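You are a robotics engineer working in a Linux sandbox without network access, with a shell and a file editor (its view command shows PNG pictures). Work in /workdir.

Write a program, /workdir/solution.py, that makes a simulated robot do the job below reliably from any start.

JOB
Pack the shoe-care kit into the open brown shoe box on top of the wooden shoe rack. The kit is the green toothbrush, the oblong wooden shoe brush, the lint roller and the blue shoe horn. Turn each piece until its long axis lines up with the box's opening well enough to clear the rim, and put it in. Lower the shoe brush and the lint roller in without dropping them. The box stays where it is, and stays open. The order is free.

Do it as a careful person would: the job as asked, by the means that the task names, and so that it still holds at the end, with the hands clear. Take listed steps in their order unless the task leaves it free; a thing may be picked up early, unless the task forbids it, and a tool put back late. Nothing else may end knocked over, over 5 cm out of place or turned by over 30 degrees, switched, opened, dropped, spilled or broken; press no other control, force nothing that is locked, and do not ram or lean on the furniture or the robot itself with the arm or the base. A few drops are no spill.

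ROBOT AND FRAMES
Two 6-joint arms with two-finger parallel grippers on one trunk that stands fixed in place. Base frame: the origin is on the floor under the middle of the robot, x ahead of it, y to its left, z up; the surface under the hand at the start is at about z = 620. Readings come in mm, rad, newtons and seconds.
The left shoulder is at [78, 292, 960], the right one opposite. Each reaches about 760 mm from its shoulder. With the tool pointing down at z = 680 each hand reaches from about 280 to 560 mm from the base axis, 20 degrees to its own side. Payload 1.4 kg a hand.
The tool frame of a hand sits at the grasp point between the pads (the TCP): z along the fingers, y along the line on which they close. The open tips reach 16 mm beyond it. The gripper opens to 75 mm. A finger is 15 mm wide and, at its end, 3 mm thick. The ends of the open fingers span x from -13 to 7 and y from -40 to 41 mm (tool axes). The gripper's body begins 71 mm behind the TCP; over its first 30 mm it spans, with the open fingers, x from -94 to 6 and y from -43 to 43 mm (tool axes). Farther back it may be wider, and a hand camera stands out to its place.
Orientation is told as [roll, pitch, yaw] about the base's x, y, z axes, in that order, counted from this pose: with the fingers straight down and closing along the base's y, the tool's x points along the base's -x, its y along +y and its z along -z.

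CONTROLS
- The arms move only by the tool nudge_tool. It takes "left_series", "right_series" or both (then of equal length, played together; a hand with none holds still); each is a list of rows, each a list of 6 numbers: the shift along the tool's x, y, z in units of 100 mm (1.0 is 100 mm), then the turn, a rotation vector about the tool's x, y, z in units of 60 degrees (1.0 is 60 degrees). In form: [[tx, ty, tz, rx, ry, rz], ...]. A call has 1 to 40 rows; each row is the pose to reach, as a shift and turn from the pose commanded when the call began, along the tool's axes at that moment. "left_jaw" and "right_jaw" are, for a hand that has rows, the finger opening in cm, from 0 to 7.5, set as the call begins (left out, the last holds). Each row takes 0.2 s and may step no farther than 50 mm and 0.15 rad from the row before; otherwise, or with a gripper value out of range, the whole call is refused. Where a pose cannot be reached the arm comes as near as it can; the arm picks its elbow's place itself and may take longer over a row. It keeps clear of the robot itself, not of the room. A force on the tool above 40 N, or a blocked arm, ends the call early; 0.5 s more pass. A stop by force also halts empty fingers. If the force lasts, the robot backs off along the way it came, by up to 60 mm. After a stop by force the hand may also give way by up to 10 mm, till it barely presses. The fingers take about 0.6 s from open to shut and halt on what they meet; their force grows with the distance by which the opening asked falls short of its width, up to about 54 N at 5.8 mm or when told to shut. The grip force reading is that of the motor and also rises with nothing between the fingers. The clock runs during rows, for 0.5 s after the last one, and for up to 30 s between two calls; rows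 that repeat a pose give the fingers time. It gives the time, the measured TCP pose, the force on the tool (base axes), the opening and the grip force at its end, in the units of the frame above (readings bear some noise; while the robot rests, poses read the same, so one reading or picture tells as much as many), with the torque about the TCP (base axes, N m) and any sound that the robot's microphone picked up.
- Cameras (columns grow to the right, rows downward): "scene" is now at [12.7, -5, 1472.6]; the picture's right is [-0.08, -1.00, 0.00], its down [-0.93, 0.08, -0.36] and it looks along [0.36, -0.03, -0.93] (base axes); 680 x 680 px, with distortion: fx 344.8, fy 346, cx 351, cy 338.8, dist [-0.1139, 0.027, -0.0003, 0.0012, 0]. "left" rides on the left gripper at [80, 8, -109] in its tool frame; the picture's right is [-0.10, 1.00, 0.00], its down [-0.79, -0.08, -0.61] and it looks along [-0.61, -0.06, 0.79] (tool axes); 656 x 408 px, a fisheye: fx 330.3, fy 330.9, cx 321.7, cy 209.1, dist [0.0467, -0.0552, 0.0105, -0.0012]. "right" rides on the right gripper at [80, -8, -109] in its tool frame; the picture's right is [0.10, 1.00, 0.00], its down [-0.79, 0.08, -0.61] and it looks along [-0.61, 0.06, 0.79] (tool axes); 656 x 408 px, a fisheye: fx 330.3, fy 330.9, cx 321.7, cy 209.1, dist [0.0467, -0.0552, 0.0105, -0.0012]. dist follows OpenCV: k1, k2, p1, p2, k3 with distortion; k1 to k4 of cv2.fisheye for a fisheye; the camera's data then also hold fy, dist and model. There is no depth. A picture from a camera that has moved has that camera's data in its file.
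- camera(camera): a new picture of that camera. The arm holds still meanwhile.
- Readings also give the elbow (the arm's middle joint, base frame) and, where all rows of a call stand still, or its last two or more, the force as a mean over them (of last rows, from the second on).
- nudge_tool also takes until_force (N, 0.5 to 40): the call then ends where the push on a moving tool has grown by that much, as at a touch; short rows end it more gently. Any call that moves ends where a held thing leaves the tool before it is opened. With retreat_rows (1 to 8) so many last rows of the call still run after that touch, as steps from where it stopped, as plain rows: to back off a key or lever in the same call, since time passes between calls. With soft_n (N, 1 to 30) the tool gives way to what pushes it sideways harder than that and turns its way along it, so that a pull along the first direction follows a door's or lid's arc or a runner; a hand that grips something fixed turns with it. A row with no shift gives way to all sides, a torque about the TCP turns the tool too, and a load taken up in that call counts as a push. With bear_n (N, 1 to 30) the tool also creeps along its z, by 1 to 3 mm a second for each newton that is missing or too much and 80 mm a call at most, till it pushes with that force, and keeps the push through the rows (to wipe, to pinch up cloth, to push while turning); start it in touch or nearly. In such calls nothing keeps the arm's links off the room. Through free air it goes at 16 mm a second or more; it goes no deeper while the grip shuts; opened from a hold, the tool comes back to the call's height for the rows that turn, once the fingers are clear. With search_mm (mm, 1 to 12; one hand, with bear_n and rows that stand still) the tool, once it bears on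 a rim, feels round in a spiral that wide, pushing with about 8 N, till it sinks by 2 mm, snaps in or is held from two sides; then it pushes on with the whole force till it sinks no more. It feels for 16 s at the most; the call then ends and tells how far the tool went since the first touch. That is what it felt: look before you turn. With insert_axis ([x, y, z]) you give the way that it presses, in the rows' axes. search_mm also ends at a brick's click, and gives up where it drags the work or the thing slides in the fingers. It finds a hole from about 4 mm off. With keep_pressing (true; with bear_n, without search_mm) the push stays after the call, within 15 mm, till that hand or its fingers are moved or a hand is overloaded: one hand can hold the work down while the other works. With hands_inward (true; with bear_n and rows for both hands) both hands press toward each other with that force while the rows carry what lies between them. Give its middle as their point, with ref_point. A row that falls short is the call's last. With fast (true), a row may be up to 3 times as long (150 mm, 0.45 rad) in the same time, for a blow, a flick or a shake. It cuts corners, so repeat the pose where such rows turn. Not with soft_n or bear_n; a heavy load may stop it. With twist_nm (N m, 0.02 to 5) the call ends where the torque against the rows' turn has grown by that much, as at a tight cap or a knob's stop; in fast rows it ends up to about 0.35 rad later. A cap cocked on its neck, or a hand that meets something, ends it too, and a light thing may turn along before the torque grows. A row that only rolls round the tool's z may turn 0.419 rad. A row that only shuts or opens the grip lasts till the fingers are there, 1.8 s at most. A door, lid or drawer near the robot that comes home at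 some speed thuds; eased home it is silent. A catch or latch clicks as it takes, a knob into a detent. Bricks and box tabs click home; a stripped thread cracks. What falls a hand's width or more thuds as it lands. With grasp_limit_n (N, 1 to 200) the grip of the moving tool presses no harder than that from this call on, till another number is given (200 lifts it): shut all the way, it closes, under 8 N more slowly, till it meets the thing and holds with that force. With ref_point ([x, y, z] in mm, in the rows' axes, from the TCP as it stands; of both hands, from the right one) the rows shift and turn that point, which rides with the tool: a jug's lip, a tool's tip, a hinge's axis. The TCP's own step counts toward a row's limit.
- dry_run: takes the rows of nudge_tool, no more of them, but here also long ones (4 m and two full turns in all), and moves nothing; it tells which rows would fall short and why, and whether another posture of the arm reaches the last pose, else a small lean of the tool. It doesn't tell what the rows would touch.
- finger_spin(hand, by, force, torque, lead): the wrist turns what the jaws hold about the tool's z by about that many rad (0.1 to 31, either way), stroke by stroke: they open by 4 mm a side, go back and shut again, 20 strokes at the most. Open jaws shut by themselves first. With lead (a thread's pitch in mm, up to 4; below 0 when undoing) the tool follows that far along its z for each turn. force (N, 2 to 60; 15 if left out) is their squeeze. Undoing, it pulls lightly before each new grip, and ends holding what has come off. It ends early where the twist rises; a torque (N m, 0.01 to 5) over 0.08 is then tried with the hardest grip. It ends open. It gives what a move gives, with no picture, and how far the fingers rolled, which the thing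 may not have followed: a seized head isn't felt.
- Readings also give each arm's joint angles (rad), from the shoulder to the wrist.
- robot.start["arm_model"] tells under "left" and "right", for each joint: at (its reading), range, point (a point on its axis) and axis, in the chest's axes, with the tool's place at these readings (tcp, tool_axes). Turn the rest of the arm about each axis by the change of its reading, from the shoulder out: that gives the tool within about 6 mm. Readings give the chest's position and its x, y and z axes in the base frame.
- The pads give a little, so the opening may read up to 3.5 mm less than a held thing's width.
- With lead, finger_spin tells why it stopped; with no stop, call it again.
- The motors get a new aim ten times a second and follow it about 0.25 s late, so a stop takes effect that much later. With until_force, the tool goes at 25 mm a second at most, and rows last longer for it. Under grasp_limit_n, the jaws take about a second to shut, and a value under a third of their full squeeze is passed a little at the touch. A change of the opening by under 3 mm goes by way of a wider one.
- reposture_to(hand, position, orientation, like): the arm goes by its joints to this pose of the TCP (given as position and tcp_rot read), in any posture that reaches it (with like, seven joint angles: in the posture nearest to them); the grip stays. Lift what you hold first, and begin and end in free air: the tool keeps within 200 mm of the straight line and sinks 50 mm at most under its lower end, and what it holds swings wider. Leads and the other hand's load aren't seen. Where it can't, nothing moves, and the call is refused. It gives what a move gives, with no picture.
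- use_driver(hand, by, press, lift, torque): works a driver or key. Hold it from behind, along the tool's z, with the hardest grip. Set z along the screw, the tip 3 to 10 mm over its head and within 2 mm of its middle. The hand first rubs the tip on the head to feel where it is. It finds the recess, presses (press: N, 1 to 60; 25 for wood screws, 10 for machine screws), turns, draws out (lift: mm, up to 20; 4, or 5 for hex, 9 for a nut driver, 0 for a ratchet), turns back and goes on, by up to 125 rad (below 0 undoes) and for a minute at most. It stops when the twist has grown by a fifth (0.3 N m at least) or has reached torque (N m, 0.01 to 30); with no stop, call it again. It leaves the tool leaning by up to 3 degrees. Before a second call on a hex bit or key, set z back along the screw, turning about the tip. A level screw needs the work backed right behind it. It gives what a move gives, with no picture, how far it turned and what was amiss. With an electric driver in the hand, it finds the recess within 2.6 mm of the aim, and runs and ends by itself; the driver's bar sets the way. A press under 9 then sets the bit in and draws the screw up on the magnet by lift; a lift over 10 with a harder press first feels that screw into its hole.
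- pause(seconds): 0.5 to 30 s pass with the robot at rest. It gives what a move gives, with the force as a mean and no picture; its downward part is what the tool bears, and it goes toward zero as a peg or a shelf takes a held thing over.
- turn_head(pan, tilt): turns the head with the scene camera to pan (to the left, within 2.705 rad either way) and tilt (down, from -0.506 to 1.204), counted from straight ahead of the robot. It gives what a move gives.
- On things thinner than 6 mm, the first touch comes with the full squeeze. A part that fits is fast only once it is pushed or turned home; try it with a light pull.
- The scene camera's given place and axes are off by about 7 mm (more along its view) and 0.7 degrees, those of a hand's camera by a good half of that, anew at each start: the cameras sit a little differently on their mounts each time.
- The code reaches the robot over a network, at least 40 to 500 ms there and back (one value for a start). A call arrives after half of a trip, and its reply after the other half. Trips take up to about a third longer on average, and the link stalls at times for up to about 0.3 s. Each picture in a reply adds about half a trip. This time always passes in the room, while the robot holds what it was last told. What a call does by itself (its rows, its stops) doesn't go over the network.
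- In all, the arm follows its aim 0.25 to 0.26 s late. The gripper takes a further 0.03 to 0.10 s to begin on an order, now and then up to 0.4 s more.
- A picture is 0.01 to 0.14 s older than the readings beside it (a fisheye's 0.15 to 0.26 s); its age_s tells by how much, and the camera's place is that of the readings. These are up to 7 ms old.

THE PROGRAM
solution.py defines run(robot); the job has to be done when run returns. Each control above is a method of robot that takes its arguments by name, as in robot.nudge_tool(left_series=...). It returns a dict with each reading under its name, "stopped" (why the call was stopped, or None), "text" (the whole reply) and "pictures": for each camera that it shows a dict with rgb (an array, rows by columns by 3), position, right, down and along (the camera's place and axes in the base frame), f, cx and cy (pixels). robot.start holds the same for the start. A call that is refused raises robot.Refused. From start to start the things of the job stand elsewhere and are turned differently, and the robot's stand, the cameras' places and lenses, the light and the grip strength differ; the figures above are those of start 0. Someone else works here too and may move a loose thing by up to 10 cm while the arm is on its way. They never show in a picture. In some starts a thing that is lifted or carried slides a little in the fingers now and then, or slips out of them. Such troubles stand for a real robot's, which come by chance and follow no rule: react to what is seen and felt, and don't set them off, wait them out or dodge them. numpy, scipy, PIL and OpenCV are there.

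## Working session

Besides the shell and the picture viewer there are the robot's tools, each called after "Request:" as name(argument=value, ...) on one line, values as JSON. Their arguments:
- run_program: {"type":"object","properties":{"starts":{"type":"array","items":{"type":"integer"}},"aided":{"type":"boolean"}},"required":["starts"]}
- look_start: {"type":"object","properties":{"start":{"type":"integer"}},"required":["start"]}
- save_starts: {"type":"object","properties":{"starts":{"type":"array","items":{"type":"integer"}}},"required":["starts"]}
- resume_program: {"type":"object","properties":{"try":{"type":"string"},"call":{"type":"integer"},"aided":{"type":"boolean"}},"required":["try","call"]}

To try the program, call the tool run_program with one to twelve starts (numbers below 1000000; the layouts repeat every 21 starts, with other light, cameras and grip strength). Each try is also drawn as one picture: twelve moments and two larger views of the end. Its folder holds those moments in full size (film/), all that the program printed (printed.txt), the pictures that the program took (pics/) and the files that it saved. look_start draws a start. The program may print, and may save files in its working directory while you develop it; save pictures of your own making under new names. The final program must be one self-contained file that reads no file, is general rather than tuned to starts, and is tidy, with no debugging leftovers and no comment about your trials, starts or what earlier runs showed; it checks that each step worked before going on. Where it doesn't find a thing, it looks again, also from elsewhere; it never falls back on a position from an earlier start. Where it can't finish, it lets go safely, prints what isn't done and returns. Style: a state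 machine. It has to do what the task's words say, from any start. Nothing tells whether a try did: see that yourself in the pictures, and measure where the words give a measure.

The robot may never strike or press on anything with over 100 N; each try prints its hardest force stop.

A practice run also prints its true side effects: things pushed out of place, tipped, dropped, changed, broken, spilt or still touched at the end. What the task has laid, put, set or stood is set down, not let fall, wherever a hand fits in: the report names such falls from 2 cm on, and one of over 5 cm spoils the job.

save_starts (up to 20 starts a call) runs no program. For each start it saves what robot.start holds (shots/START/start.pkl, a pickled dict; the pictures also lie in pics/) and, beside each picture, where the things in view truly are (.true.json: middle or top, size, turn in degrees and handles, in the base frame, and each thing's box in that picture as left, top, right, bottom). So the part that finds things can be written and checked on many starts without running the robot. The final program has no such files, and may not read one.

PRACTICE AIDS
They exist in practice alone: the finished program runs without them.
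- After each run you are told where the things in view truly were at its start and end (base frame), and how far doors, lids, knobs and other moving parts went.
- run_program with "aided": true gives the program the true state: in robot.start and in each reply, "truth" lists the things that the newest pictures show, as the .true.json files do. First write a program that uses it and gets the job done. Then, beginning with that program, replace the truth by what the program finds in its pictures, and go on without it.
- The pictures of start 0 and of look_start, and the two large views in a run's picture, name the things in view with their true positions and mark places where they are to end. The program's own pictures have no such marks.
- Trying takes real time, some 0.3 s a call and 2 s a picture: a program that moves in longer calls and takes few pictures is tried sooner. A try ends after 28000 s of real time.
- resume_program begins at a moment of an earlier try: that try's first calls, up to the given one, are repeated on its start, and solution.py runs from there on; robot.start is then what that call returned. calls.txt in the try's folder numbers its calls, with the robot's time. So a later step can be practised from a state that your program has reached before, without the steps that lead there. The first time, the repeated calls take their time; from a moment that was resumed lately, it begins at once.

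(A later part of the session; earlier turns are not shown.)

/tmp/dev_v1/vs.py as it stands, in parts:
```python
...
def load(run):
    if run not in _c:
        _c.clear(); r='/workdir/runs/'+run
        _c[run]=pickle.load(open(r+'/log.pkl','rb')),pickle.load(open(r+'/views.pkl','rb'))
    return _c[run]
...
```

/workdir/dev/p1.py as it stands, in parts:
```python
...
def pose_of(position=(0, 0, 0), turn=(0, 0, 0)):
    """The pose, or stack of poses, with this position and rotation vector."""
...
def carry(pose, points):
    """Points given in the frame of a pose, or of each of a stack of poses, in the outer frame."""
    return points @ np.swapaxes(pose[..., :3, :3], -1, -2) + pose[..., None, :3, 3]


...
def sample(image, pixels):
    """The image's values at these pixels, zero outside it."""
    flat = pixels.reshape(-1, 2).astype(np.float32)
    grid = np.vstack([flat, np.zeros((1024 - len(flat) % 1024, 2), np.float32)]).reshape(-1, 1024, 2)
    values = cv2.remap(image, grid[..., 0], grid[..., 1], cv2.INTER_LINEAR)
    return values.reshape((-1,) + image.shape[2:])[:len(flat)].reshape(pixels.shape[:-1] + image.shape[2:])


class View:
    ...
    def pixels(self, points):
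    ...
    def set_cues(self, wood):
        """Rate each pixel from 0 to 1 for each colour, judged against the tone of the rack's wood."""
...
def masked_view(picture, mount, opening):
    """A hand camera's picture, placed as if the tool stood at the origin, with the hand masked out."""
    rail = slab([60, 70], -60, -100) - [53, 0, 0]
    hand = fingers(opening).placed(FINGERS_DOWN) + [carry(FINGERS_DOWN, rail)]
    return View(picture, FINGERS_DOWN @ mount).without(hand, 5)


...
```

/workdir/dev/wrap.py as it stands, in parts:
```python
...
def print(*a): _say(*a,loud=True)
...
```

```bash
cd /workdir; grep -v "learn\|jaw" runs/012_start10/trace.txt | awk '/APPROACH shoe brush/{f=1} f' | cut -c1-190 | head -90
```

```text
[158 t208] APPROACH shoe brush l lane 0 strain 0.51 grip [13.  3. 13. 11.] spot [-53.  26. -19.  -3.   2.]
[160 t215]   move l 1 [418 259 792  -8  10  52] ok err [ 1.   0.4 -1.3] sag [-2.  -0.7  0.1] w 74.9
[161 t215]   view l sure rack 0.83/0.26 box 0.77/0.29 [476 -22 620  89] truth [480.0, -29.0, 678.0] -90.0 tilt 0
[161 t215]   track shoe brush True [402 242 641  54] 0.71/0.90 truth [407.0, 234.0, 641.0] 54.0 tilt 0
[161 t215] DESCEND shoe brush l lane 0 strain 0.51 grip [18.  2. 11. 12.] spot [-53.  26. -19.  -3.   2.]
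[163 t217]   move l 1 [419 263 792  -8   8  54] ok err [-2.8  0.3 -2.9] sag [ 0.8 -1.   3.1] w 74.9
[168 t223]   feel [419 263 696  -8   8  54] ok err [ 1.3 -0.1  4.1] w 74.9
[169 t223]   view l sure rack 0.81/0.22 box 0.85/0.12 [476 -22 620  89] truth [480.0, -29.0, 678.0] -90.0 tilt 0
[169 t223]   track shoe brush True [402 243 641  54] 0.83/0.80 truth [407.0, 234.0, 641.0] 54.0 tilt 0
[171 t226]   move l 1 [419 263 691  -8   8  54] ok err [ 0.9 -0.8 -0.6] sag [-2.8 -0.7  0.4] w 74.9
[175 t229]   feel [413 258 652  -8   8  54] ok err [1.1 0.  0.9] w 74.9
[176 t229]   view l sure rack 0.79/0.16 box 0.84/0.09 [476 -23 620  89] truth [480.0, -29.0, 678.0] -90.0 tilt 0
[176 t229]   track shoe brush True [402 243 641  55] 0.66/0.79 truth [407.0, 234.0, 641.0] 54.0 tilt 0
[176 t229] GRIP 
[177 t231] LIFT 
[178 t234]   move l 1 [415 258 809  -8   8  54] ok err [-3.3 -0.2 -3.8] sag [ 0.4 -0.5  4.2] w 49.2
[179 t234]   view l sure rack 0.64/0.25 box 0.73/0.30 [475 -23 620  89] truth [480.0, -29.0, 678.0] -90.0 tilt 0
[179 t234]   held shoe brush  change [54.3  0.4  8.5] [-0.   1.6  0.3] 0.70/0.43 [366 199 798  54] truth [404.0, 233.0, 793.0] 54.0 tilt 1
[179 t234] CARRY 
[180 t238]   move l 2 [462  -8 820  -7  -3  73] ok err [-2.8  2.6  0.4] sag [ 3.2 -3.1  3.8] w 49.2
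[181 t238]   view l sure rack 0.73/0.29 box 0.62/0.51 [474 -23 620  89] truth [480.0, -29.0, 678.0] -90.0 tilt 0
[181 t238]   held shoe brush  change [7.9 0.3 1. ] [ 0.  -2.7 -0.4] 0.73/0.39 [435 -83 802  73] truth [460.0, -33.0, 804.0] 73.0 tilt 9
[181 t238] LOWER shoe brush l lane 0 strain 0.60 grip [18.  2. 11. 12.] spot [-60.  36. -18.  -2.  -6.]
[182 t239]   move l 1 [463  -5 821  -7   0  72] ok err [-0.7 -0.3 -0.1] sag [ 3.8 -2.8  3.9] w 49.2
[188 t246]   feel [463  -5 717  -7   0  72] ok err [ 0.3 -0.2  0.8] w 49.2
[189 t246]   view l sure rack 0.00/0.00 box 0.62/0.23 [474 -23 620  89] truth [480.0, -29.0, 678.0] -90.0 tilt 0
[189 t246]   held shoe brush  change [-0.1  0.   0.3] [ 0.  -0.7  0.2] 0.80/0.39 [438 -82 701  72] truth [463.0, -33.0, 703.0] 71.0 tilt 6
[190 t248]   move l 1 [463  -5 709  -7   0  71] ok err [-0.3  0.8 -0. ] sag [ 4.1 -3.6  4. ] w 49.2
[192 t250]   feel [463  -5 689  -7   0  71] TOUCH err [ 8.9 -4.7 13.5] w 49.2
[193 t252]   move l 1 [472 -10 821  -8  -2  71] ok err [ 1.2 -0.2 -4.2] sag [ 2.9 -3.4  8.2] w 49.2
[194 t252]   view l sure rack 0.75/0.25 box 0.66/0.53 [474 -23 620  89] truth [480.0, -29.0, 678.0] -90.0 tilt 0
[194 t252]   held shoe brush  change [0.9 0.1 0.4] [-0.   1.2  0.2] 0.73/0.40 [446 -89 800  71] truth [472.0, -38.0, 801.0] 71.0 tilt 7
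[194 t252] CARRY 
[195 t254]   move l 1 [463  -6 822  -6   0  71] ok err [-2.7 -0.   0.9] sag [ 5.6 -3.4  7.3] w 49.2
[196 t254]   view l sure rack 0.73/0.29 box 0.63/0.51 [473 -23 620  89] truth [480.0, -29.0, 678.0] -90.0 tilt 0
[196 t254]   held shoe brush  change [-1.2  0.  -0.2] [ 0.  -0.2 -0. ] 0.76/0.39 [437 -83 807  72] truth [461.0, -32.0, 808.0] 72.0 tilt 7
[196 t254] LOWER shoe brush l lane 0 strain 0.59 grip [18.  2. 11. 12.] spot [-60.  36. -18.  -2.  -6.]
[198 t256]   move l 1 [462  -6 821  -6   0  71] ok err [-0.5  0.2 -3.7] sag [ 2.2 -1.9  4.8] w 49.2
[204 t263]   feel [462  -6 717  -6   0  71] ok err [1.8 0.  2.9] w 49.2
[205 t263]   view l sure rack 0.00/0.00 box 0.64/0.25 [475 -23 620  89] truth [480.0, -29.0, 678.0] -90.0 tilt 0
[205 t263]   held shoe brush  change [-0.6 -0.  -0.2] [-0.  -0.9 -0.1] 0.79/0.39 [436 -82 705  71] truth [461.0, -33.0, 707.0] 71.0 tilt 6
[206 t265]   move l 1 [463  -6 709  -8  -1  71] ok err [-0.5  2.3 -1.2] sag [ 2.8 -4.2  6. ] w 49.2
[208 t267]   feel [463  -6 689  -8  -1  71] TOUCH err [ 5.7 -3.5 12.9] w 49.2
[209 t270]   move l 1 [468  -9 820  -8  -2  71] ok err [ 1.7  0.2 -3. ] sag [ 1.  -4.4  9.1] w 49.2
[210 t270]   view l sure rack 0.75/0.26 box 0.66/0.51 [474 -23 620  89] truth [480.0, -29.0, 678.0] -90.0 tilt 0
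[210 t270]   held shoe brush  change [-0.5 -0.1  0.2] [-0.   0.7  0. ] 0.72/0.42 [445 -85 802  71] truth [470.0, -36.0, 803.0] 71.0 tilt 7
[210 t270] CARRY 
[211 t271]   move l 1 [462  -7 821  -7  -1  71] ok err [-0.3 -0.6  0.8] sag [ 1.4 -3.7  8.2] w 49.2
[212 t271]   view l sure rack 0.75/0.28 box 0.66/0.52 [473 -23 620  89] truth [480.0, -29.0, 678.0] -90.0 tilt 0
[212 t271]   held shoe brush  change [1.6 0.1 0.4] [ 0.  -0.5 -0. ] 0.75/0.39 [437 -85 806  72] truth [462.0, -34.0, 807.0] 72.0 tilt 7
[212 t271] LOWER shoe brush l lane 0 strain 0.59 grip [18.  2. 11. 12.] spot [-60.  36. -18.  -2.  -6.]
[214 t273]   move l 1 [463  -6 822  -7   0  71] ok err [-1.1  0.7 -3.3] sag [ 0.8 -3.5  5.5] w 49.2
[220 t280]   feel [463  -6 718  -7   0  71] ok err [ 0.1 -0.8  1.9] w 49.2
[221 t280]   view l sure rack 0.00/0.00 box 0.64/0.24 [474 -23 620  89] truth [480.0, -29.0, 678.0] -90.0 tilt 0
[221 t280]   held shoe brush  change [ 0.7 -0.1 -0.2] [-0.  -0.2 -0. ] 0.80/0.39 [436 -84 705  71] truth [462.0, -34.0, 706.0] 71.0 tilt 6
[222 t282]   move l 1 [464  -5 710  -7   0  71] ok err [-1.7 -0.5  1.5] sag [ 2.5 -3.   3.9] w 49.2
[224 t284]   feel [464  -5 690  -7   0  71] TOUCH err [ 7.8 -3.9 11.9] w 49.2
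[225 t287]   move l 1 [472  -9 822  -7  -1  71] ok err [ 0.7  1.  -3.6] sag [ 1.8 -4.   7.6] w 49.2
[226 t287]   view l sure rack 0.75/0.28 box 0.64/0.52 [474 -23 620  89] truth [480.0, -29.0, 678.0] -90.0 tilt 0
[226 t287]   held shoe brush  change [-1.   0.1 -0.1] [-0.   1.2  0.4] 0.74/0.40 [447 -85 802  71] truth [472.0, -36.0, 803.0] 72.0 tilt 7
[226 t287] CARRY 
[227 t288]   move l 1 [463  -6 821  -7   0  72] ok err [ 0.5 -0.7  0.7] sag [ 1.3 -3.3  6.9] w 49.2
[228 t288]   view l sure rack 0.74/0.29 box 0.66/0.51 [473 -24 620  89] truth [480.0, -29.0, 678.0] -90.0 tilt 0
[228 t288]   held shoe brush  change [0.5 0.1 0.3] [ 0.  -0.5 -0.1] 0.76/0.39 [439 -84 806  72] truth [465.0, -32.0, 808.0] 72.0 tilt 7
[228 t288] LOWER shoe brush l lane 0 strain 0.59 grip [18.  2. 11. 12.] spot [-60.  36. -18.  -2.  -6.]
[230 t290]   move l 1 [463  -6 822  -7   0  72] ok err [ 2.3 -0.4 -1.9] sag [-1.  -2.5  3. ] w 49.2
[236 t297]   feel [463  -6 718  -7   0  72] ok err [-1.9  0.3  0.7] w 49.2
[237 t297]   view l sure rack 0.00/0.00 box 0.65/0.23 [473 -24 620  89] truth [480.0, -29.0, 678.0] -90.0 tilt 0
[237 t297]   held shoe brush  change [-2.8 -0.1 -0.9] [-0.  -0.3 -0.1] 0.75/0.42 [436 -80 703  72] truth [461.0, -31.0, 705.0] 72.0 tilt 6
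[238 t299]   move l 1 [462  -7 709  -7   0  72] ok err [-0.3 -0.9  1.2] sag [-0.7 -1.6  1.7] w 49.2
[240 t301]   feel [462  -7 689  -7   0  72] ok err [-0.6 -0.6  1.5] w 49.2
[245 t306]   feel [462  -7 647  -7   0  72] TOUCH err [ 0.8 -2.8 27.2] w 49.2
[245 t306]   touch [462  -7 667  -7   0  72] height 7.2 err [ 0.8 -2.8  7.2] press 7.9 w 49.2
[245 t306] RELEASE shoe brush l lane 0 strain 0.51 grip [18.  2. 11. 12.] spot [-58.  35. -17.  -2.  -6.]
[248 t309]   move l 1 [463  -8 690  -8   0  72] ok err [-1.9  0.7 -1.9] sag [ 1.1 -2.3  3.6] w 63.0
[249 t311]   move l 1 [461  -7 802  -8   0  72] ok err [ 1.4 -0.6  0.2] sag [-0.3 -1.7  3.4] w 63.0
[249 t311] CONFIRM 
[251 t312]   view l sure rack 0.77/0.16 box 0.69/0.51 [474 -23 620  89] truth [480.0, -29.0, 678.0] -90.0 tilt 0
[251 t312]   track shoe brush False [438 -85 653  72] 0.28/0.53 truth [493.0, -41.0, 648.0] 104.0 tilt 7
[251 t312]   search shoe brush inside [489 -35 651 103] 0.88/1.00 truth [493.0, -41.0, 648.0] 104.0 tilt 7
[251 t312] CHOOSE 
[251 t312] INSPECT 
[252 t317]   move l 1 [280 410 960   0   0   0] ok err [ 0.  -1.1  3.9] sag [-0.2 -0.6 -0.5] w 74.9
[254 t318]   head rack [477 -23 620   0] 0.80 box [476 -22 620  90] 0.75 truth [480.0, -29.0, 678.0] -90.0 tilt 0
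[254 t318]   search shoe horn  [ 317 -392  628  -75] 0.07/1.00 truth [465.0, -68.0, 635.0] -71.0 tilt 31
[254 t318]   search toothbrush  [ 331 -401  628   83] 0.11/1.00 truth [554.0, -59.0, 632.0] -98.0 tilt 11
[254 t318]   search lint roller  [638 349 646 167] 0.23/1.00 truth [539.0, -7.0, 650.0] 101.0 tilt 162
[254 t318]   search shoe brush  [330 -14 641  90] 0.48/1.00 truth [493.0, -41.0, 648.0] 104.0 tilt 7
[254 t318] The kit is packed.
[254 t318] surv choo | horn OK |brush OK |oller OK sear choo |brush desc grip lift carr lowe carr lowe carr lowe carr lowe rele conf choo insp calls 254 t 317.7 real 355
```

```bash
cd /workdir; for s in 2 25; do grep -v "learn\|jaw" runs/012_start$s/trace.txt | awk '/LOWER shoe horn/{f=1} /CONFIRM/{f=0} f' | cut -c1-190 | head -40; echo; done; grep -h "touch" runs/012*/trace.txt | cut -c1-150 | head -70
```

```text
[37 t65] LOWER shoe horn r lane 0 strain 0.21 grip [-26.   0.   1.  12.] spot [-35. -36.  13.  -9.  -0.]
[39 t69]   move r 1 [454   5 795   1  -9 103] ok err [-1.4  0.6 -1.1] sag [2.2 2.3 6.1] w 46.0
[40 t70]   feel [454   5 692   1  -9 103] TOUCH err [ 0.5  3.2 92.1] w 46.0
[41 t72]   move r 1 [454   8 795   2 -10 104] ok err [0.7 0.5 0.1] sag [1.5 1.8 6. ] w 46.0
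[42 t72]   view r sure rack 0.86/0.13 box 0.72/0.37 [427  13 620  90] truth [430.0, 20.0, 678.0] -90.0 tilt 0
[42 t72]   held shoe horn  change [-0.1 -0.   0.2] [0.  0.1 0.1] 0.90/0.48 [464 -18 784 -75] truth [466.0, -13.0, 782.0] -75.0 tilt 9
[42 t72] CARRY 
[43 t74]   move r 1 [454   3 795   2  -9 104] ok err [0.6 0.8 1.2] sag [0.9 1.  4.8] w 46.0
[44 t74]   view r sure rack 0.86/0.13 box 0.74/0.36 [427  14 620  90] truth [430.0, 20.0, 678.0] -90.0 tilt 0
[44 t74]   held shoe horn  change [0.9 0.1 0.2] [-0.  -0.6 -0.1] 0.90/0.47 [463 -23 785 -75] truth [465.0, -15.0, 784.0] -75.0 tilt 9
[44 t74] LOWER shoe horn r lane 0 strain 0.21 grip [-26.   0.   1.  12.] spot [-36. -36.  14. -10.  -0.]
[45 t76]   move r 1 [454   4 795   1 -10 104] ok err [0.5 0.9 4. ] sag [0.4 0.1 0.8] w 46.0
[51 t86]   feel [454   4 692   1 -10 104] ok err [0.6 1.8 1.6] w 46.0
[52 t86]   view r sure rack 0.00/0.00 box 0.69/0.18 [426  14 620  90] truth [430.0, 20.0, 678.0] -90.0 tilt 0
[52 t86]   held shoe horn  change [ 0.2  0.  -0.6] [-0.   0.3  0.1] 0.90/0.47 [465 -21 684 -75] truth [467.0, -15.0, 683.0] -75.0 tilt 10
[53 t88]   move r 1 [453   5 684   1  -9 103] ok err [ 1.3 -0.2  0.9] sag [-0.9  0.3 -0.1] w 46.0
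[55 t90]   feel [453   5 664   1  -9 103] ok err [ 0.1  0.8 -0.3] w 46.0
[61 t98]   feel [453   5 622   1  -9 103] TOUCH err [-0.1  2.1 23.8] w 46.0
[61 t98]   touch [453   5 642   1  -9 103] height 3.8 err [-0.1  2.1  3.8] press 9.9 w 46.0
[61 t98] RELEASE shoe horn r lane 0 strain 0.21 grip [-26.   0.   1.  12.] spot [-36. -36.  13.  -9.  -0.]
[64 t103]   move r 1 [453   8 664   1 -10 104] ok err [-1.4 -2.1 -2.4] sag [0.4 2.3 2.4] w 60.1
[65 t106]   move r 1 [452   6 802   1  -9 104] ok err [ 0.6  1.8 -0.3] sag [-0.2  0.5  2.6] w 60.1

[39 t57] LOWER shoe horn r lane 0 strain 0.23 grip [-30.  -0.   1.  13.] spot [-26.  32. -23.   3.   0.]
[41 t60]   move r 1 [413   3 795  -4   0 144] ok err [-0.8 -0.6 -0.9] sag [1.9 3.8 7.6] w 46.5
[42 t61]   feel [413   3 691  -4   0 144] TOUCH err [ 2.1  2.7 93.6] w 46.5
[43 t63]   move r 1 [415   6 795  -3  -1 144] ok err [2.  1.5 3.5] sag [-0.   2.3  3.8] w 46.5
[44 t63]   view r sure rack 0.69/0.39 box 0.62/0.39 [421  25 620 166] truth [415.0, 28.0, 678.0] 166.0 tilt 0
[44 t63]   held shoe horn  change [-0.1 -0.   0.5] [ 0.  -0.3  0.1] 0.87/0.47 [442  -8 787 -32] truth [434.0, -3.0, 787.0] -32.0 tilt 3
[44 t63] CARRY 
[45 t64]   move r 1 [405   5 795  -4   0 144] ok err [-0.6  0.4  0.4] sag [0.7 1.9 3.4] w 46.5
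[46 t64]   view r sure rack 0.68/0.36 box 0.66/0.42 [422  25 620 166] truth [415.0, 28.0, 678.0] 166.0 tilt 0
[46 t64]   held shoe horn  change [ 0.4  0.  -0.2] [0. 0. 0.] 0.87/0.47 [431 -10 785 -32] truth [423.0, -5.0, 785.0] -32.0 tilt 2
[46 t64] LOWER shoe horn r lane 0 strain 0.23 grip [-30.  -0.   1.  13.] spot [-22.  32. -22.   3.   0.]
[49 t67]   move r 1 [410   4 795  -4   0 144] ok err [3.1 3.5 1.8] sag [ 0.3 -1.2 -0.1] w 46.5
[55 t75]   feel [410   4 691  -4   0 144] ok err [-0.9 -2.2 -0.5] w 46.5
[56 t75]   view r sure rack 0.53/0.09 box 0.61/0.15 [422  24 620 166] truth [415.0, 28.0, 678.0] 166.0 tilt 0
[56 t75]   held shoe horn  change [0.6 0.1 0.4] [ 0.  -1.1 -0.3] 0.82/0.47 [436 -13 680 -32] truth [426.0, -7.0, 681.0] -32.0 tilt 1
[57 t76]   move r 1 [405   3 683  -5  -1 144] ok err [2.6 0.1 2.1] sag [-2.4 -1.3 -2.3] w 46.5
[60 t79]   feel [405   3 663  -5  -1 144] ok err [-2.5 -2.3 -1.7] w 46.5
[66 t85]   feel [405   3 621  -5  -1 144] TOUCH err [-2.  -2.1 22. ] w 46.5
[66 t85]   touch [405   3 641  -5  -1 144] height 2.0 err [-2.  -2.1  2. ] press 8.2 w 46.5
[66 t85] RELEASE shoe horn r lane 0 strain 0.23 grip [-30.  -0.   1.  13.] spot [-18.  33. -22.   4.   0.]
[69 t89]   move r 1 [401   1 661  -7   0 145] ok err [-3.7 -4.1 -4.7] sag [1.3 2.8 2.8] w 60.5
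[70 t92]   move r 1 [397  -3 802  -8   1 145] ok err [1.1 0.8 0.9] sag [0.3 1.9 1.8] w 60.5

[31 t42]   touch [ 527 -298  637    4   -3  -97] height 2.4 err [-1.4  0.4  2.4] press 7.7 w 68.0
[53 t68]   touch [451 -39 642   0   6 -66] height 1.9 err [3.5 1.7 1.9] press 8.1 w 44.2
[80 t101]   touch [ 462 -296  636    5    0   90] height 1.6 err [ 3.3 -2.2  1.6] press 8.6 w 38.9
[102 t128]   touch [518 -32 641   7 -12 101] height 4.0 err [5.4 3.4 4. ] press 10.1 w 13.5
[149 t194]   touch [454 -49 652 -20  -5 -84] height 11.2 err [ 5.3 -5.1 11.2] press 8.1 w 28.1
[245 t306]   touch [462  -7 667  -7   0  72] height 7.2 err [ 0.8 -2.8  7.2] press 7.9 w 49.2
[32 t53]   touch [ 345 -232  637   -5   -2  116] height 0.8 err [4.6 2.5 0.8] press 7.3 w 70.8
[55 t88]   touch [411  29 644  -3  -3 154] height -1.3 err [ 4.6  4.6 -1.3] press 9.4 w 45.6
[82 t128]   touch [ 473 -170  637    7  -13   43] height 2.7 err [-1.  -1.9  2.7] press 9.3 w 38.7
[105 t162]   touch [429  93 639  15 -16  12] height 8.9 err [1.2 3.6 8.9] press 10.3 w 13.5
[153 t241]   touch [409  25 660  -9 -11  -4] height -8.1 err [ 4.2 -3.2 -8.1] press 7.1 w 27.0
[196 t306]   touch [447  75 653   4 -11   4] height 13.7 err [ 2.5 -2.  13.7] press 10.4 w 49.2
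[32 t49]   touch [ 492 -276  639   -4   -7  -90] height 2.5 err [-2.8  0.5  2.5] press 8.2 w 70.1
[56 t86]   touch [405  27 644   8   3  75] height 1.4 err [3.  1.9 1.4] press 7.3 w 46.4
[82 t126]   touch [ 380 -225  637   11    2  -81] height 1.2 err [ 6.6 -1.7  1.2] press 6.4 w 37.8
[104 t161]   touch [478 -26 641  -6 -12 100] height 5.0 err [ 1.4 -0.8  5. ] press 7.0 w 12.5
[150 t241]   touch [408  -7 649  -9   2 -81] height 10.5 err [ 4.2 -3.3 10.5] press 10.5 w 29.1
[192 t303]   touch [463   1 654 -15  -8 -88] height 17.7 err [ 3.6 -0.6 17.7] press 10.0 w 49.0
[32 t44]   touch [ 324 -261  636   -3   -1  -71] height 1.0 err [-0.5  1.2  1. ] press 7.9 w 69.7
[54 t73]   touch [389  62 643  12  -1   9] height 3.9 err [3.  3.4 3.9] press 9.1 w 44.7
[81 t108]   touch [ 453 -258  636   -1   -1  -88] height 2.0 err [ 1.6 -0.7  2. ] press 9.2 w 37.8
[101 t134]   touch [403  -4 639  -8  -7   8] height 6.5 err [0.1 0.2 6.5] press 7.6 w 13.2
[147 t201]   touch [444   9 648  -4  -5  13] height 14.0 err [-0.9 -0.9 14. ] press 9.9 w 28.2
[190 t256]   touch [433  75 656  16  -5   2] height 15.0 err [ 2.5 -1.5 15. ] press 7.6 w 49.1
[32 t52]   touch [ 315 -309  636    1    0  -72] height 1.1 err [ 4.3 -0.8  1.1] press 8.2 w 67.1
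[61 t98]   touch [453   5 642   1  -9 103] height 3.8 err [-0.1  2.1  3.8] press 9.9 w 46.0
[87 t138]   touch [ 485 -339  637    8  -16   38] height 2.2 err [-1.8 -0.7  2.2] press 7.5 w 40.0
[108 t172]   touch [408  24 638  18  12 109] height 7.7 err [ 0.1 -0.7  7.7] press 9.2 w 13.8
[153 t252]   touch [460 -13 647  -3 -11 -92] height 14.3 err [ 0.   0.7 14.3] press 7.1 w 28.9
[196 t320]   touch [399 -11 656  -9   7 -77] height 14.0 err [ 2.5 -1.7 14. ] press 10.1 w 49.1
[32 t54]   touch [ 396 -215  637   14    0  -90] height 2.7 err [-3.2 -0.7  2.7] press 9.7 w 66.7
[54 t90]   touch [410  43 641  11   4 -64] height 2.8 err [3.4 5.4 2.8] press 8.9 w 43.0
[83 t134]   touch [ 477 -251  637    0   -8  -61] height 3.2 err [2.  0.9 3.2] press 9.7 w 37.9
[104 t169]   touch [475  29 639   9 -13  89] height 8.1 err [1.2 1.  8.1] press 9.4 w 13.4
[151 t250]   touch [465   5 646  -7  -9 -89] height 4.7 err [2.  1.4 4.7] press 10.2 w 26.4
[195 t320]   touch [408  23 653  -4   5 -81] height 18.0 err [ 2.6 -0.6 18. ] press 9.5 w 49.2
[31 t43]   touch [ 407 -239  636    2    0   90] height 1.4 err [1.6 0.5 1.4] press 7.2 w 68.9
[53 t72]   touch [401  41 641   5  -2  -4] height 2.4 err [0.2 1.3 2.4] press 8.4 w 46.6
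[80 t106]   touch [ 301 -278  636   -1    0   54] height -0.7 err [ 5.   1.3 -0.7] press 9.5 w 37.8
[101 t133]   touch [402 -20 639  -8  -6  11] height 6.5 err [ 1.6 -0.1  6.5] press 8.3 w 13.0
[150 t204]   touch [377  43 658  12  -6  18] height -3.2 err [ 0.9 -0.5 -3.2] press 7.2 w 27.1
[215 t286]   touch [376  -4 650  -2   3  11] height 14.8 err [ 1.8 -3.  14.8] press 11.2 w 49.1
[33 t43]   touch [ 339 -240  636    1    0  -96] height -2.1 err [ 2.  -0.4 -2.1] press 9.3 w 69.8
[66 t85]   touch [405   3 641  -5  -1 144] height 2.0 err [-2.  -2.1  2. ] press 8.2 w 46.5
[94 t120]   touch [ 446 -237  636    1   -6   14] height -0.7 err [ 0.4 -1.4 -0.7] press 9.2 w 37.8
[115 t148]   touch [426  46 639  11   4 151] height 3.8 err [2.1 2.5 3.8] press 9.8 w 13.9
[160 t212]   touch [465  44 649  -4 -25 -19] height 15.4 err [ 3.3 -2.4 15.4] press 7.1 w 25.7
[202 t263]   touch [412   8 653  -2   2   1] height 18.4 err [ 1.9 -3.7 18.4] press 9.8 w 49.3
[31 t40]   touch [ 385 -218  636   -1    0   90] height 0.6 err [4.8 1.5 0.6] press 6.6 w 67.8
[53 t67]   touch [389  21 640  -4   2 154] height 3.7 err [0.8 1.3 3.7] press 9.3 w 46.6
[80 t98]   touch [ 292 -264  636    0    0   71] height -1.4 err [ 4.9  0.5 -1.4] press 8.7 w 37.2
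[101 t124]   touch [410  63 640  13  -1 153] height 4.1 err [4.8 3.9 4.1] press 9.8 w 14.0
[147 t189]   touch [434  -1 649 -13 -16  -7] height 7.6 err [ 2.4 -2.7  7.6] press 9.3 w 22.6
[192 t244]   touch [329  17 663 -13  -3 -12] height 8.0 err [ 5.4 -7.3  8. ] press 9.2 w 49.2
[32 t46]   touch [ 540 -311  637    4   -3  -97] height 2.2 err [-1.9 -2.8  2.2] press 9.2 w 68.0
[55 t73]   touch [463 -57 641   1   7 -66] height 2.9 err [0.8 0.4 2.9] press 9.1 w 44.1
[82 t104]   touch [ 476 -311  636    3    0  -90] height 1.8 err [ 1.2 -1.8  1.8] press 8.4 w 38.9
[102 t129]   touch [514 -49 640   1 -12 -76] height 5.8 err [3.1 1.6 5.8] press 7.3 w 13.4
[152 t196]   touch [517 -15 650  -2 -23 -84] height 7.5 err [ 2.2 -2.5  7.5] press 9.7 w 27.5
[198 t256]   touch [465  32 658  -3   1 -85] height 6.7 err [ 5.7 -4.7  6.7] press 7.9 w 49.1
```

```bash
cd /workdir/dev; cat vs.py; python vs.py 012_start10:176 012_start10:179 012_start10:181 012_start10:189
```

```text
# usage: vs.py RUN:n RUN:n ...  : overlays from several runs
import sys; sys.path.insert(0,'/workdir/dev')
import sol as S; from util import *
SH={s.name:s for s in(S.BOX,S.BRUSH,S.ROLLER,S.HORN,S.TOOTHBRUSH)}
_c={}
def load(run):
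    if run not in _c:
        _c.clear(); r='/workdir/runs/'+run
        _c[run]=pickle.load(open(r+'/log.pkl','rb')),pickle.load(open(r+'/views.pkl','rb'))
    return _c[run]
def view(run,n):
    log,V=load(run); d=[d for d in V if d['n']==n][0]
    (h,p),=log[d['n']][1]['pictures'].items()
    v=S.masked_view(p,d['mount'],d['opening']) if h!='scene' else S.View(p,d['pose'])
    v.pose=d['pose']; v.box=d['box']
    if d['wood'] is not None: v.set_cues(d['wood'])
    return h,v,d
if __name__=='__main__':
    ims=[]
    for a in sys.argv[1:]:
        run,n=a.split(':'); h,v,d=view(run,int(n))
        im=draw(S,v,[(S.RACK,d['rack']),(S.BOX,d['box'])]+[(SH[k.strip('?')],p) for k,p in d['items'].items() if p is not None])
        if h=='scene': im=cv2.resize(im[170:430,130:550],(656,408),interpolation=cv2.INTER_CUBIC)
        cv2.putText(im,a,(5,25),0,.7,(255,255,0),2); ims.append(im)
    sheet(ims,3)
```

View /tmp/a.png

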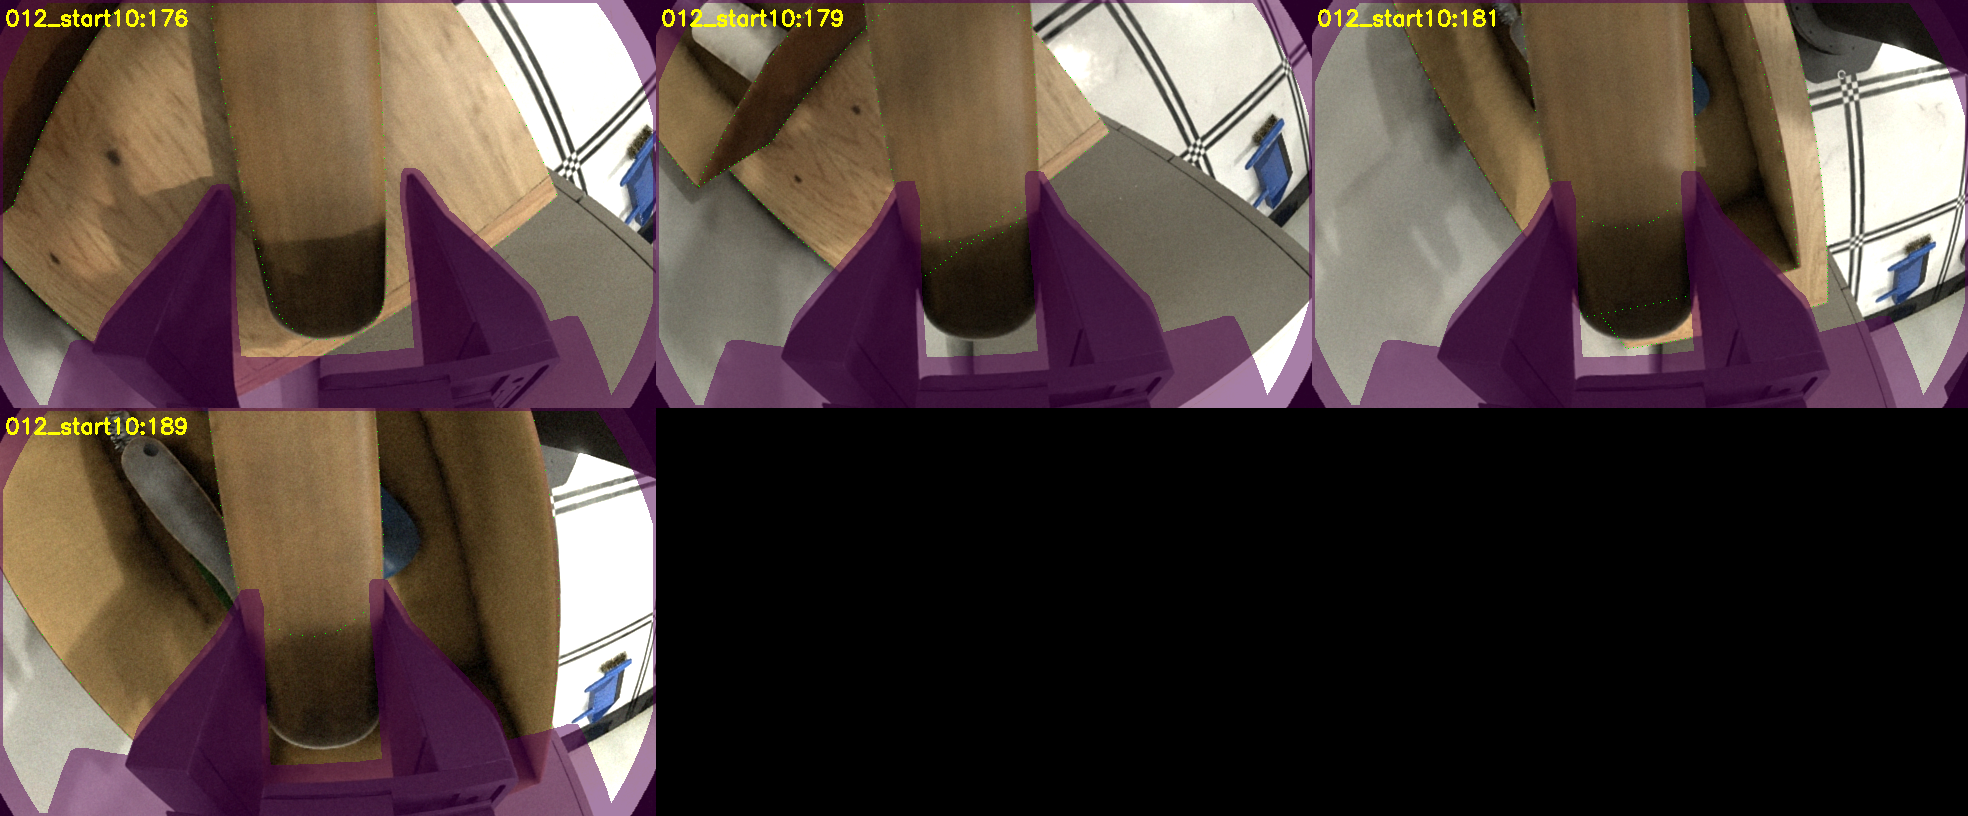

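```bash
cd /workdir/dev; cat > t25.py <<'E'
# collect held views into one small pickle
import glob,re,sys
from vs import *
out=[]
for r in sorted(glob.glob('/workdir/runs/01[0-9]_*')):
    run=r.split('/')[-1]
    try: log,V=load(run)
    except Exception as e: continue
    for line in open(r+'/trace.txt'):
        m=re.match(r'\[(\d+) t\d+\]\s+held (shoe horn|toothbrush|lint roller|shoe brush) (NONE)?',line)
        if not m: continue
        n=int(m[1]); d=[d for d in V if d['n']==n][0]; name=m[2]
        t=d['truth'].get(name); tb=d['truth']['shoe box']
        est=d['items'][name]; off=d['box'][:3,3]-np.r_[tb['centre'][:2],620]
        e=(est[:3,3]-off-np.array(t['centre']))@est[:3,:3]
        tilt=np.degrees(np.arccos(np.clip(est[2,2],-1,1)))
        (h,p),=log[n][1]['pictures'].items()
        p=dict(p); ok,buf=cv2.imencode('.png',p.pop('rgb'))
        out.append(dict(run=run,n=n,name=name,d=d,p=p,png=buf,e=e,tilt=tilt,ttilt=t.get('tilt'),none=bool(m[3])))
pickle.dump(out,open('/tmp/held.pkl','wb'))
for name in('shoe horn','toothbrush','lint roller','shoe brush'):
    E=np.array([o['e'] for o in out if o['name']==name]); print(name,len(E),'mean',E.mean(0).round(1),'sd',E.std(0).round(1),'none',sum(o['none'] for o in out if o['name']==name))
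    for o in out:
        if o['name']==name and (np.abs(o['e']).max()>8 or o['none']): print('   ',o['run'],o['n'],o['e'].round(),round(o['tilt']),o['ttilt'],o['none'])
E
python t25.py; grep -h " held " ../runs/01[0-2]*/trace.txt | awk -F'change' '{print $2}' | tr -d '[]' | awk '{s=$1<0?-$1:$1; d=$5<0?-$5:$5; z=$3<0?-$3:$3; if(s>8||d>6||z>5) print}' | cut -c1-120 | head -40
```

```text
shoe horn 91 mean [ 2.2 -0.4  1.1] sd [3.  1.6 1.1] none 0
    012_start18 37 [-12.  -4.   3.] 7 3 False
    012_start18 46 [-13.  -3.   1.] 5 3 False
toothbrush 93 mean [-3.2  0.   2.9] sd [3.4 1.5 1.8] none 0
    010_start2 58 [-9.  1.  6.] 5 23 False
    010_start2 64 [-8.  1.  5.] 6 23 False
    011_start13 101 [-9.  1.  5.] 9 14 False
    011_start13 107 [-10.   2.   4.] 8 14 False
    011_start13 115 [-9.  1.  5.] 8 14 False
    011_start13 117 [-9.  1.  5.] 9 15 False
    011_start13 123 [-10.   2.   5.] 8 14 False
    011_start14 56 [-9.  1.  3.] 7 27 False
    012_start2 92 [-9. -0.  6.] 4 4 False
    012_start2 100 [-9. -0.  5.] 5 7 False
lint roller 84 mean [-2.  -0.7  1.5] sd [3.7 1.6 4.6] none 0
    010_start0 99 [-10.   2.  -0.] 4 1 False
    010_start1 85 [-5.  1. 11.] 11 9 False
    010_start1 87 [-8.  1. 10.] 12 6 False
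    010_start1 90 [-8.  0. 12.] 11 5 False
    011_start14 90 [-3. -0. -8.] 12 6 False
    011_start9 91 [-5. -1. -8.] 12 13 False
    012_start13 134 [ -7.  -1. -10.] 11 16 False
    012_start13 142 [ -6.  -1. -13.] 9 22 False
    012_start22 130 [ -4.  -1. -10.] 15 1 False
    012_start22 132 [-7. -1. -8.] 11 7 False
    012_start22 140 [-6. -1. -9.] 11 6 False
shoe brush 93 mean [-7.4  0.5  4. ] sd [19.7  1.5  1.4] none 0
    012_start10 179 [-52.   3.   3.] 3 1 False
    012_start10 181 [-59.   2.   6.] 8 9 False
    012_start10 189 [-59.   0.   5.] 7 6 False
    012_start10 194 [-60.   1.   5.] 6 7 False
    012_start10 196 [-59.  -2.   4.] 6 7 False
    012_start10 205 [-58.   1.   4.] 7 6 False
    012_start10 210 [-58.   1.   4.] 6 7 False
    012_start10 212 [-59.  -0.   5.] 7 7 False
    012_start10 221 [-59.   1.   5.] 6 6 False
    012_start10 226 [-58.   0.   4.] 6 7 False
    012_start10 228 [-60.   1.   4.] 7 7 False
    012_start10 237 [-57.  -0.   4.] 6 6 False
  1.3  0.2 -1.8 -0.   7.3  0.  0.73/0.20 467 312 791 -99 truth 472.0, 315.0, 779.0 -98.0 tilt 9
 -9.1  2.1  0.8  0.  -0.3 -2.6 0.84/0.65  340 -213  778   87 truth 340.0, -214.0, 779.0 87.0 tilt 3
 -0.2  1.4 -5.3 -0.  -2.6 -0.6 0.74/0.26 514 -35 817 -83 truth 520.0, -42.0, 813.0 -84.0 tilt 23
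  3.  -0.4 -5.2 -0.   0.5 -0.8 0.88/0.38  417   88  815 -179 truth 424.0, 89.0, 811.0 -180.0 tilt 17
  3.3 -0.5  3.8 -0.   8.5  0.3 0.69/0.28 490 239 783 -79 truth 493.0, 238.0, 787.0 -80.0 tilt 2
  0.8 -0.   7.6 -0.   4.1  0.  0.73/0.27 453 -25 695 -20 truth 447.0, -27.0, 702.0 -20.0 tilt 4
 3.2 0.8 6.7  0.   6.6 -0.1 0.78/0.27 431  50 804  12 truth 442.0, 57.0, 810.0 12.0 tilt 8
 54.3  0.4  8.5 -0.   1.6  0.3 0.70/0.43 366 199 798  54 truth 404.0, 233.0, 793.0 54.0 tilt 1
  3.3 -0.   9.9 -0.1  8.9  0.3 0.81/0.27 441  34 794  -3 truth 453.0, 36.0, 803.0 -2.0 tilt 16
 10.8 -0.5 -5.3  0.  -0.3 -0.7 0.69/0.55 375 323 800 124 truth 377.0, 314.0, 794.0 124.0 tilt 0
  4.4 -0.5  7.7  0.  13.2 -0.  0.71/0.26 474 320 788 -98 truth 467.0, 315.0, 797.0 -99.0 tilt 1
```

```bash
cd /workdir/dev; cat > t26.py <<'E'
import sys; from vs import *
H=pickle.load(open('/tmp/held.pkl','rb'))
def mk(o):
    p=dict(o['p']); p['rgb']=cv2.imdecode(o['png'],-1); d=o['d']
    v=S.masked_view(p,d['mount'],d['opening']); v.pose=d['pose']; v.box=d['box']; v.set_cues(d['wood']); return v
if __name__=='__main__':
    ims=[]
    B=[o for o in H if o['name']=='shoe brush']
    seen=set()
    for o in B:
        if o['run'] in seen: continue
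        seen.add(o['run']); v=mk(o)
        pose=o['d']['items']['shoe brush']@S.pose_of([-o['e'][0],0,0])
        # tones along the top of the brush, at tool -x end
        tool=o['d']['tool']; s=-np.sign(tool[:3,0]@pose[:3,0])
        pts=S.carry(pose,np.array([[s*x,0,20] for x in(0,40,60,72)]+[[s*100,0,20]],float))
        t=S.sample(cv2.blur(v.tones,(7,7)),v.pixels(pts))-o['d']['wood']
        print(o['run'],o['n'],' '.join('(%.1f %.2f)'%(a,b) for a,b,c in t))
E
python t26.py
```

```text
010_start0 140 (-1.3 0.09) (-1.1 -0.12) (-0.9 -0.10) (-1.0 -0.35) (-1.1 -0.40)
010_start1 116 (-0.4 0.12) (-1.0 -0.07) (-0.9 -0.13) (-0.8 -0.36) (-0.8 -0.43)
010_start2 114 (-0.8 0.02) (-0.7 -0.05) (-0.6 -0.06) (-0.4 -0.18) (0.0 -0.42)
010_start3 132 (-0.5 0.12) (-0.8 -0.09) (-0.6 -0.05) (-0.3 -0.08) (-0.7 -0.37)
010_start4 115 (-0.5 0.09) (-0.8 -0.04) (-0.8 -0.08) (-0.6 -0.08) (-0.8 -0.38)
010_start5 116 (-0.8 0.07) (-0.9 -0.06) (-0.8 -0.03) (-0.5 -0.05) (-0.6 -0.12)
011_start10 128 (-0.7 -0.15) (-0.2 -0.11) (-0.1 -0.08) (0.1 -0.14) (0.1 -0.38)
011_start11 130 (-1.0 0.11) (-0.9 -0.07) (-0.5 -0.01) (-0.1 -0.07) (-0.2 -0.36)
011_start12 130 (-1.2 0.10) (-0.9 -0.12) (-0.6 -0.05) (-0.2 -0.19) (-1.3 -0.38)
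011_start13 174 (-0.7 0.00) (-0.6 -0.12) (-0.3 -0.05) (-0.1 -0.14) (0.2 -0.36)
011_start14 115 (-0.4 -0.30) (-0.1 -0.19) (-0.0 -0.20) (-0.1 -0.24) (-0.4 -0.05)
011_start15 122 (-0.4 0.10) (-0.9 -0.03) (-0.9 -0.03) (-0.7 0.01) (-0.8 -0.44)
011_start16 114 (-0.8 -0.05) (-0.5 0.02) (-0.4 -0.07) (-0.2 0.02) (-1.1 -0.45)
011_start17 123 (-0.5 0.08) (-0.6 -0.08) (-0.5 -0.06) (-0.4 -0.20) (-0.7 -0.44)
011_start6 132 (-0.7 0.13) (-1.1 -0.11) (-1.0 -0.12) (-0.4 -0.31) (-0.9 -0.39)
011_start7 112 (-0.5 0.12) (-1.0 -0.05) (-0.9 -0.06) (-0.6 -0.36) (-0.7 -0.48)
011_start8 130 (-0.4 0.08) (-0.9 -0.16) (-0.7 -0.14) (-0.2 -0.28) (0.4 -0.43)
011_start9 122 (-0.4 0.14) (-1.2 -0.02) (-1.0 -0.02) (-0.4 -0.22) (-1.0 -0.42)
012_start10 179 (-0.2 0.07) (-1.5 0.10) (-1.6 0.04) (-1.4 -0.08) (-0.1 -0.37)
012_start13 179 (-0.9 -0.02) (-0.4 0.00) (-0.3 0.01) (-0.1 -0.15) (-1.4 -0.37)
012_start18 176 (-1.0 -0.07) (-0.7 -0.05) (-0.6 -0.08) (-0.4 -0.06) (-0.1 0.07)
012_start19 173 (-0.7 0.03) (-0.7 -0.10) (-0.6 -0.12) (-0.4 -0.11) (-0.7 -0.38)
012_start2 179 (-0.4 0.11) (-0.7 -0.05) (-0.7 -0.07) (-0.0 -0.31) (-0.6 -0.43)
012_start20 177 (-0.3 0.13) (-0.7 -0.02) (-0.7 -0.04) (0.0 -0.03) (-0.8 -0.44)
012_start22 198 (-0.6 0.12) (-0.9 -0.07) (-0.9 -0.13) (-0.7 -0.36) (-0.8 -0.43)
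012_start25 186 (-0.4 0.12) (-0.8 0.14) (-1.0 0.13) (-1.1 -0.08) (-0.8 0.03)
012_start28 173 (-0.9 -0.00) (-0.8 -0.09) (-1.0 -0.44) (-0.8 -0.46) (-0.9 -0.44)
012_start31 178 (-1.1 -0.09) (-0.6 -0.04) (-0.4 0.01) (-0.2 -0.04) (-1.8 -0.40)
```

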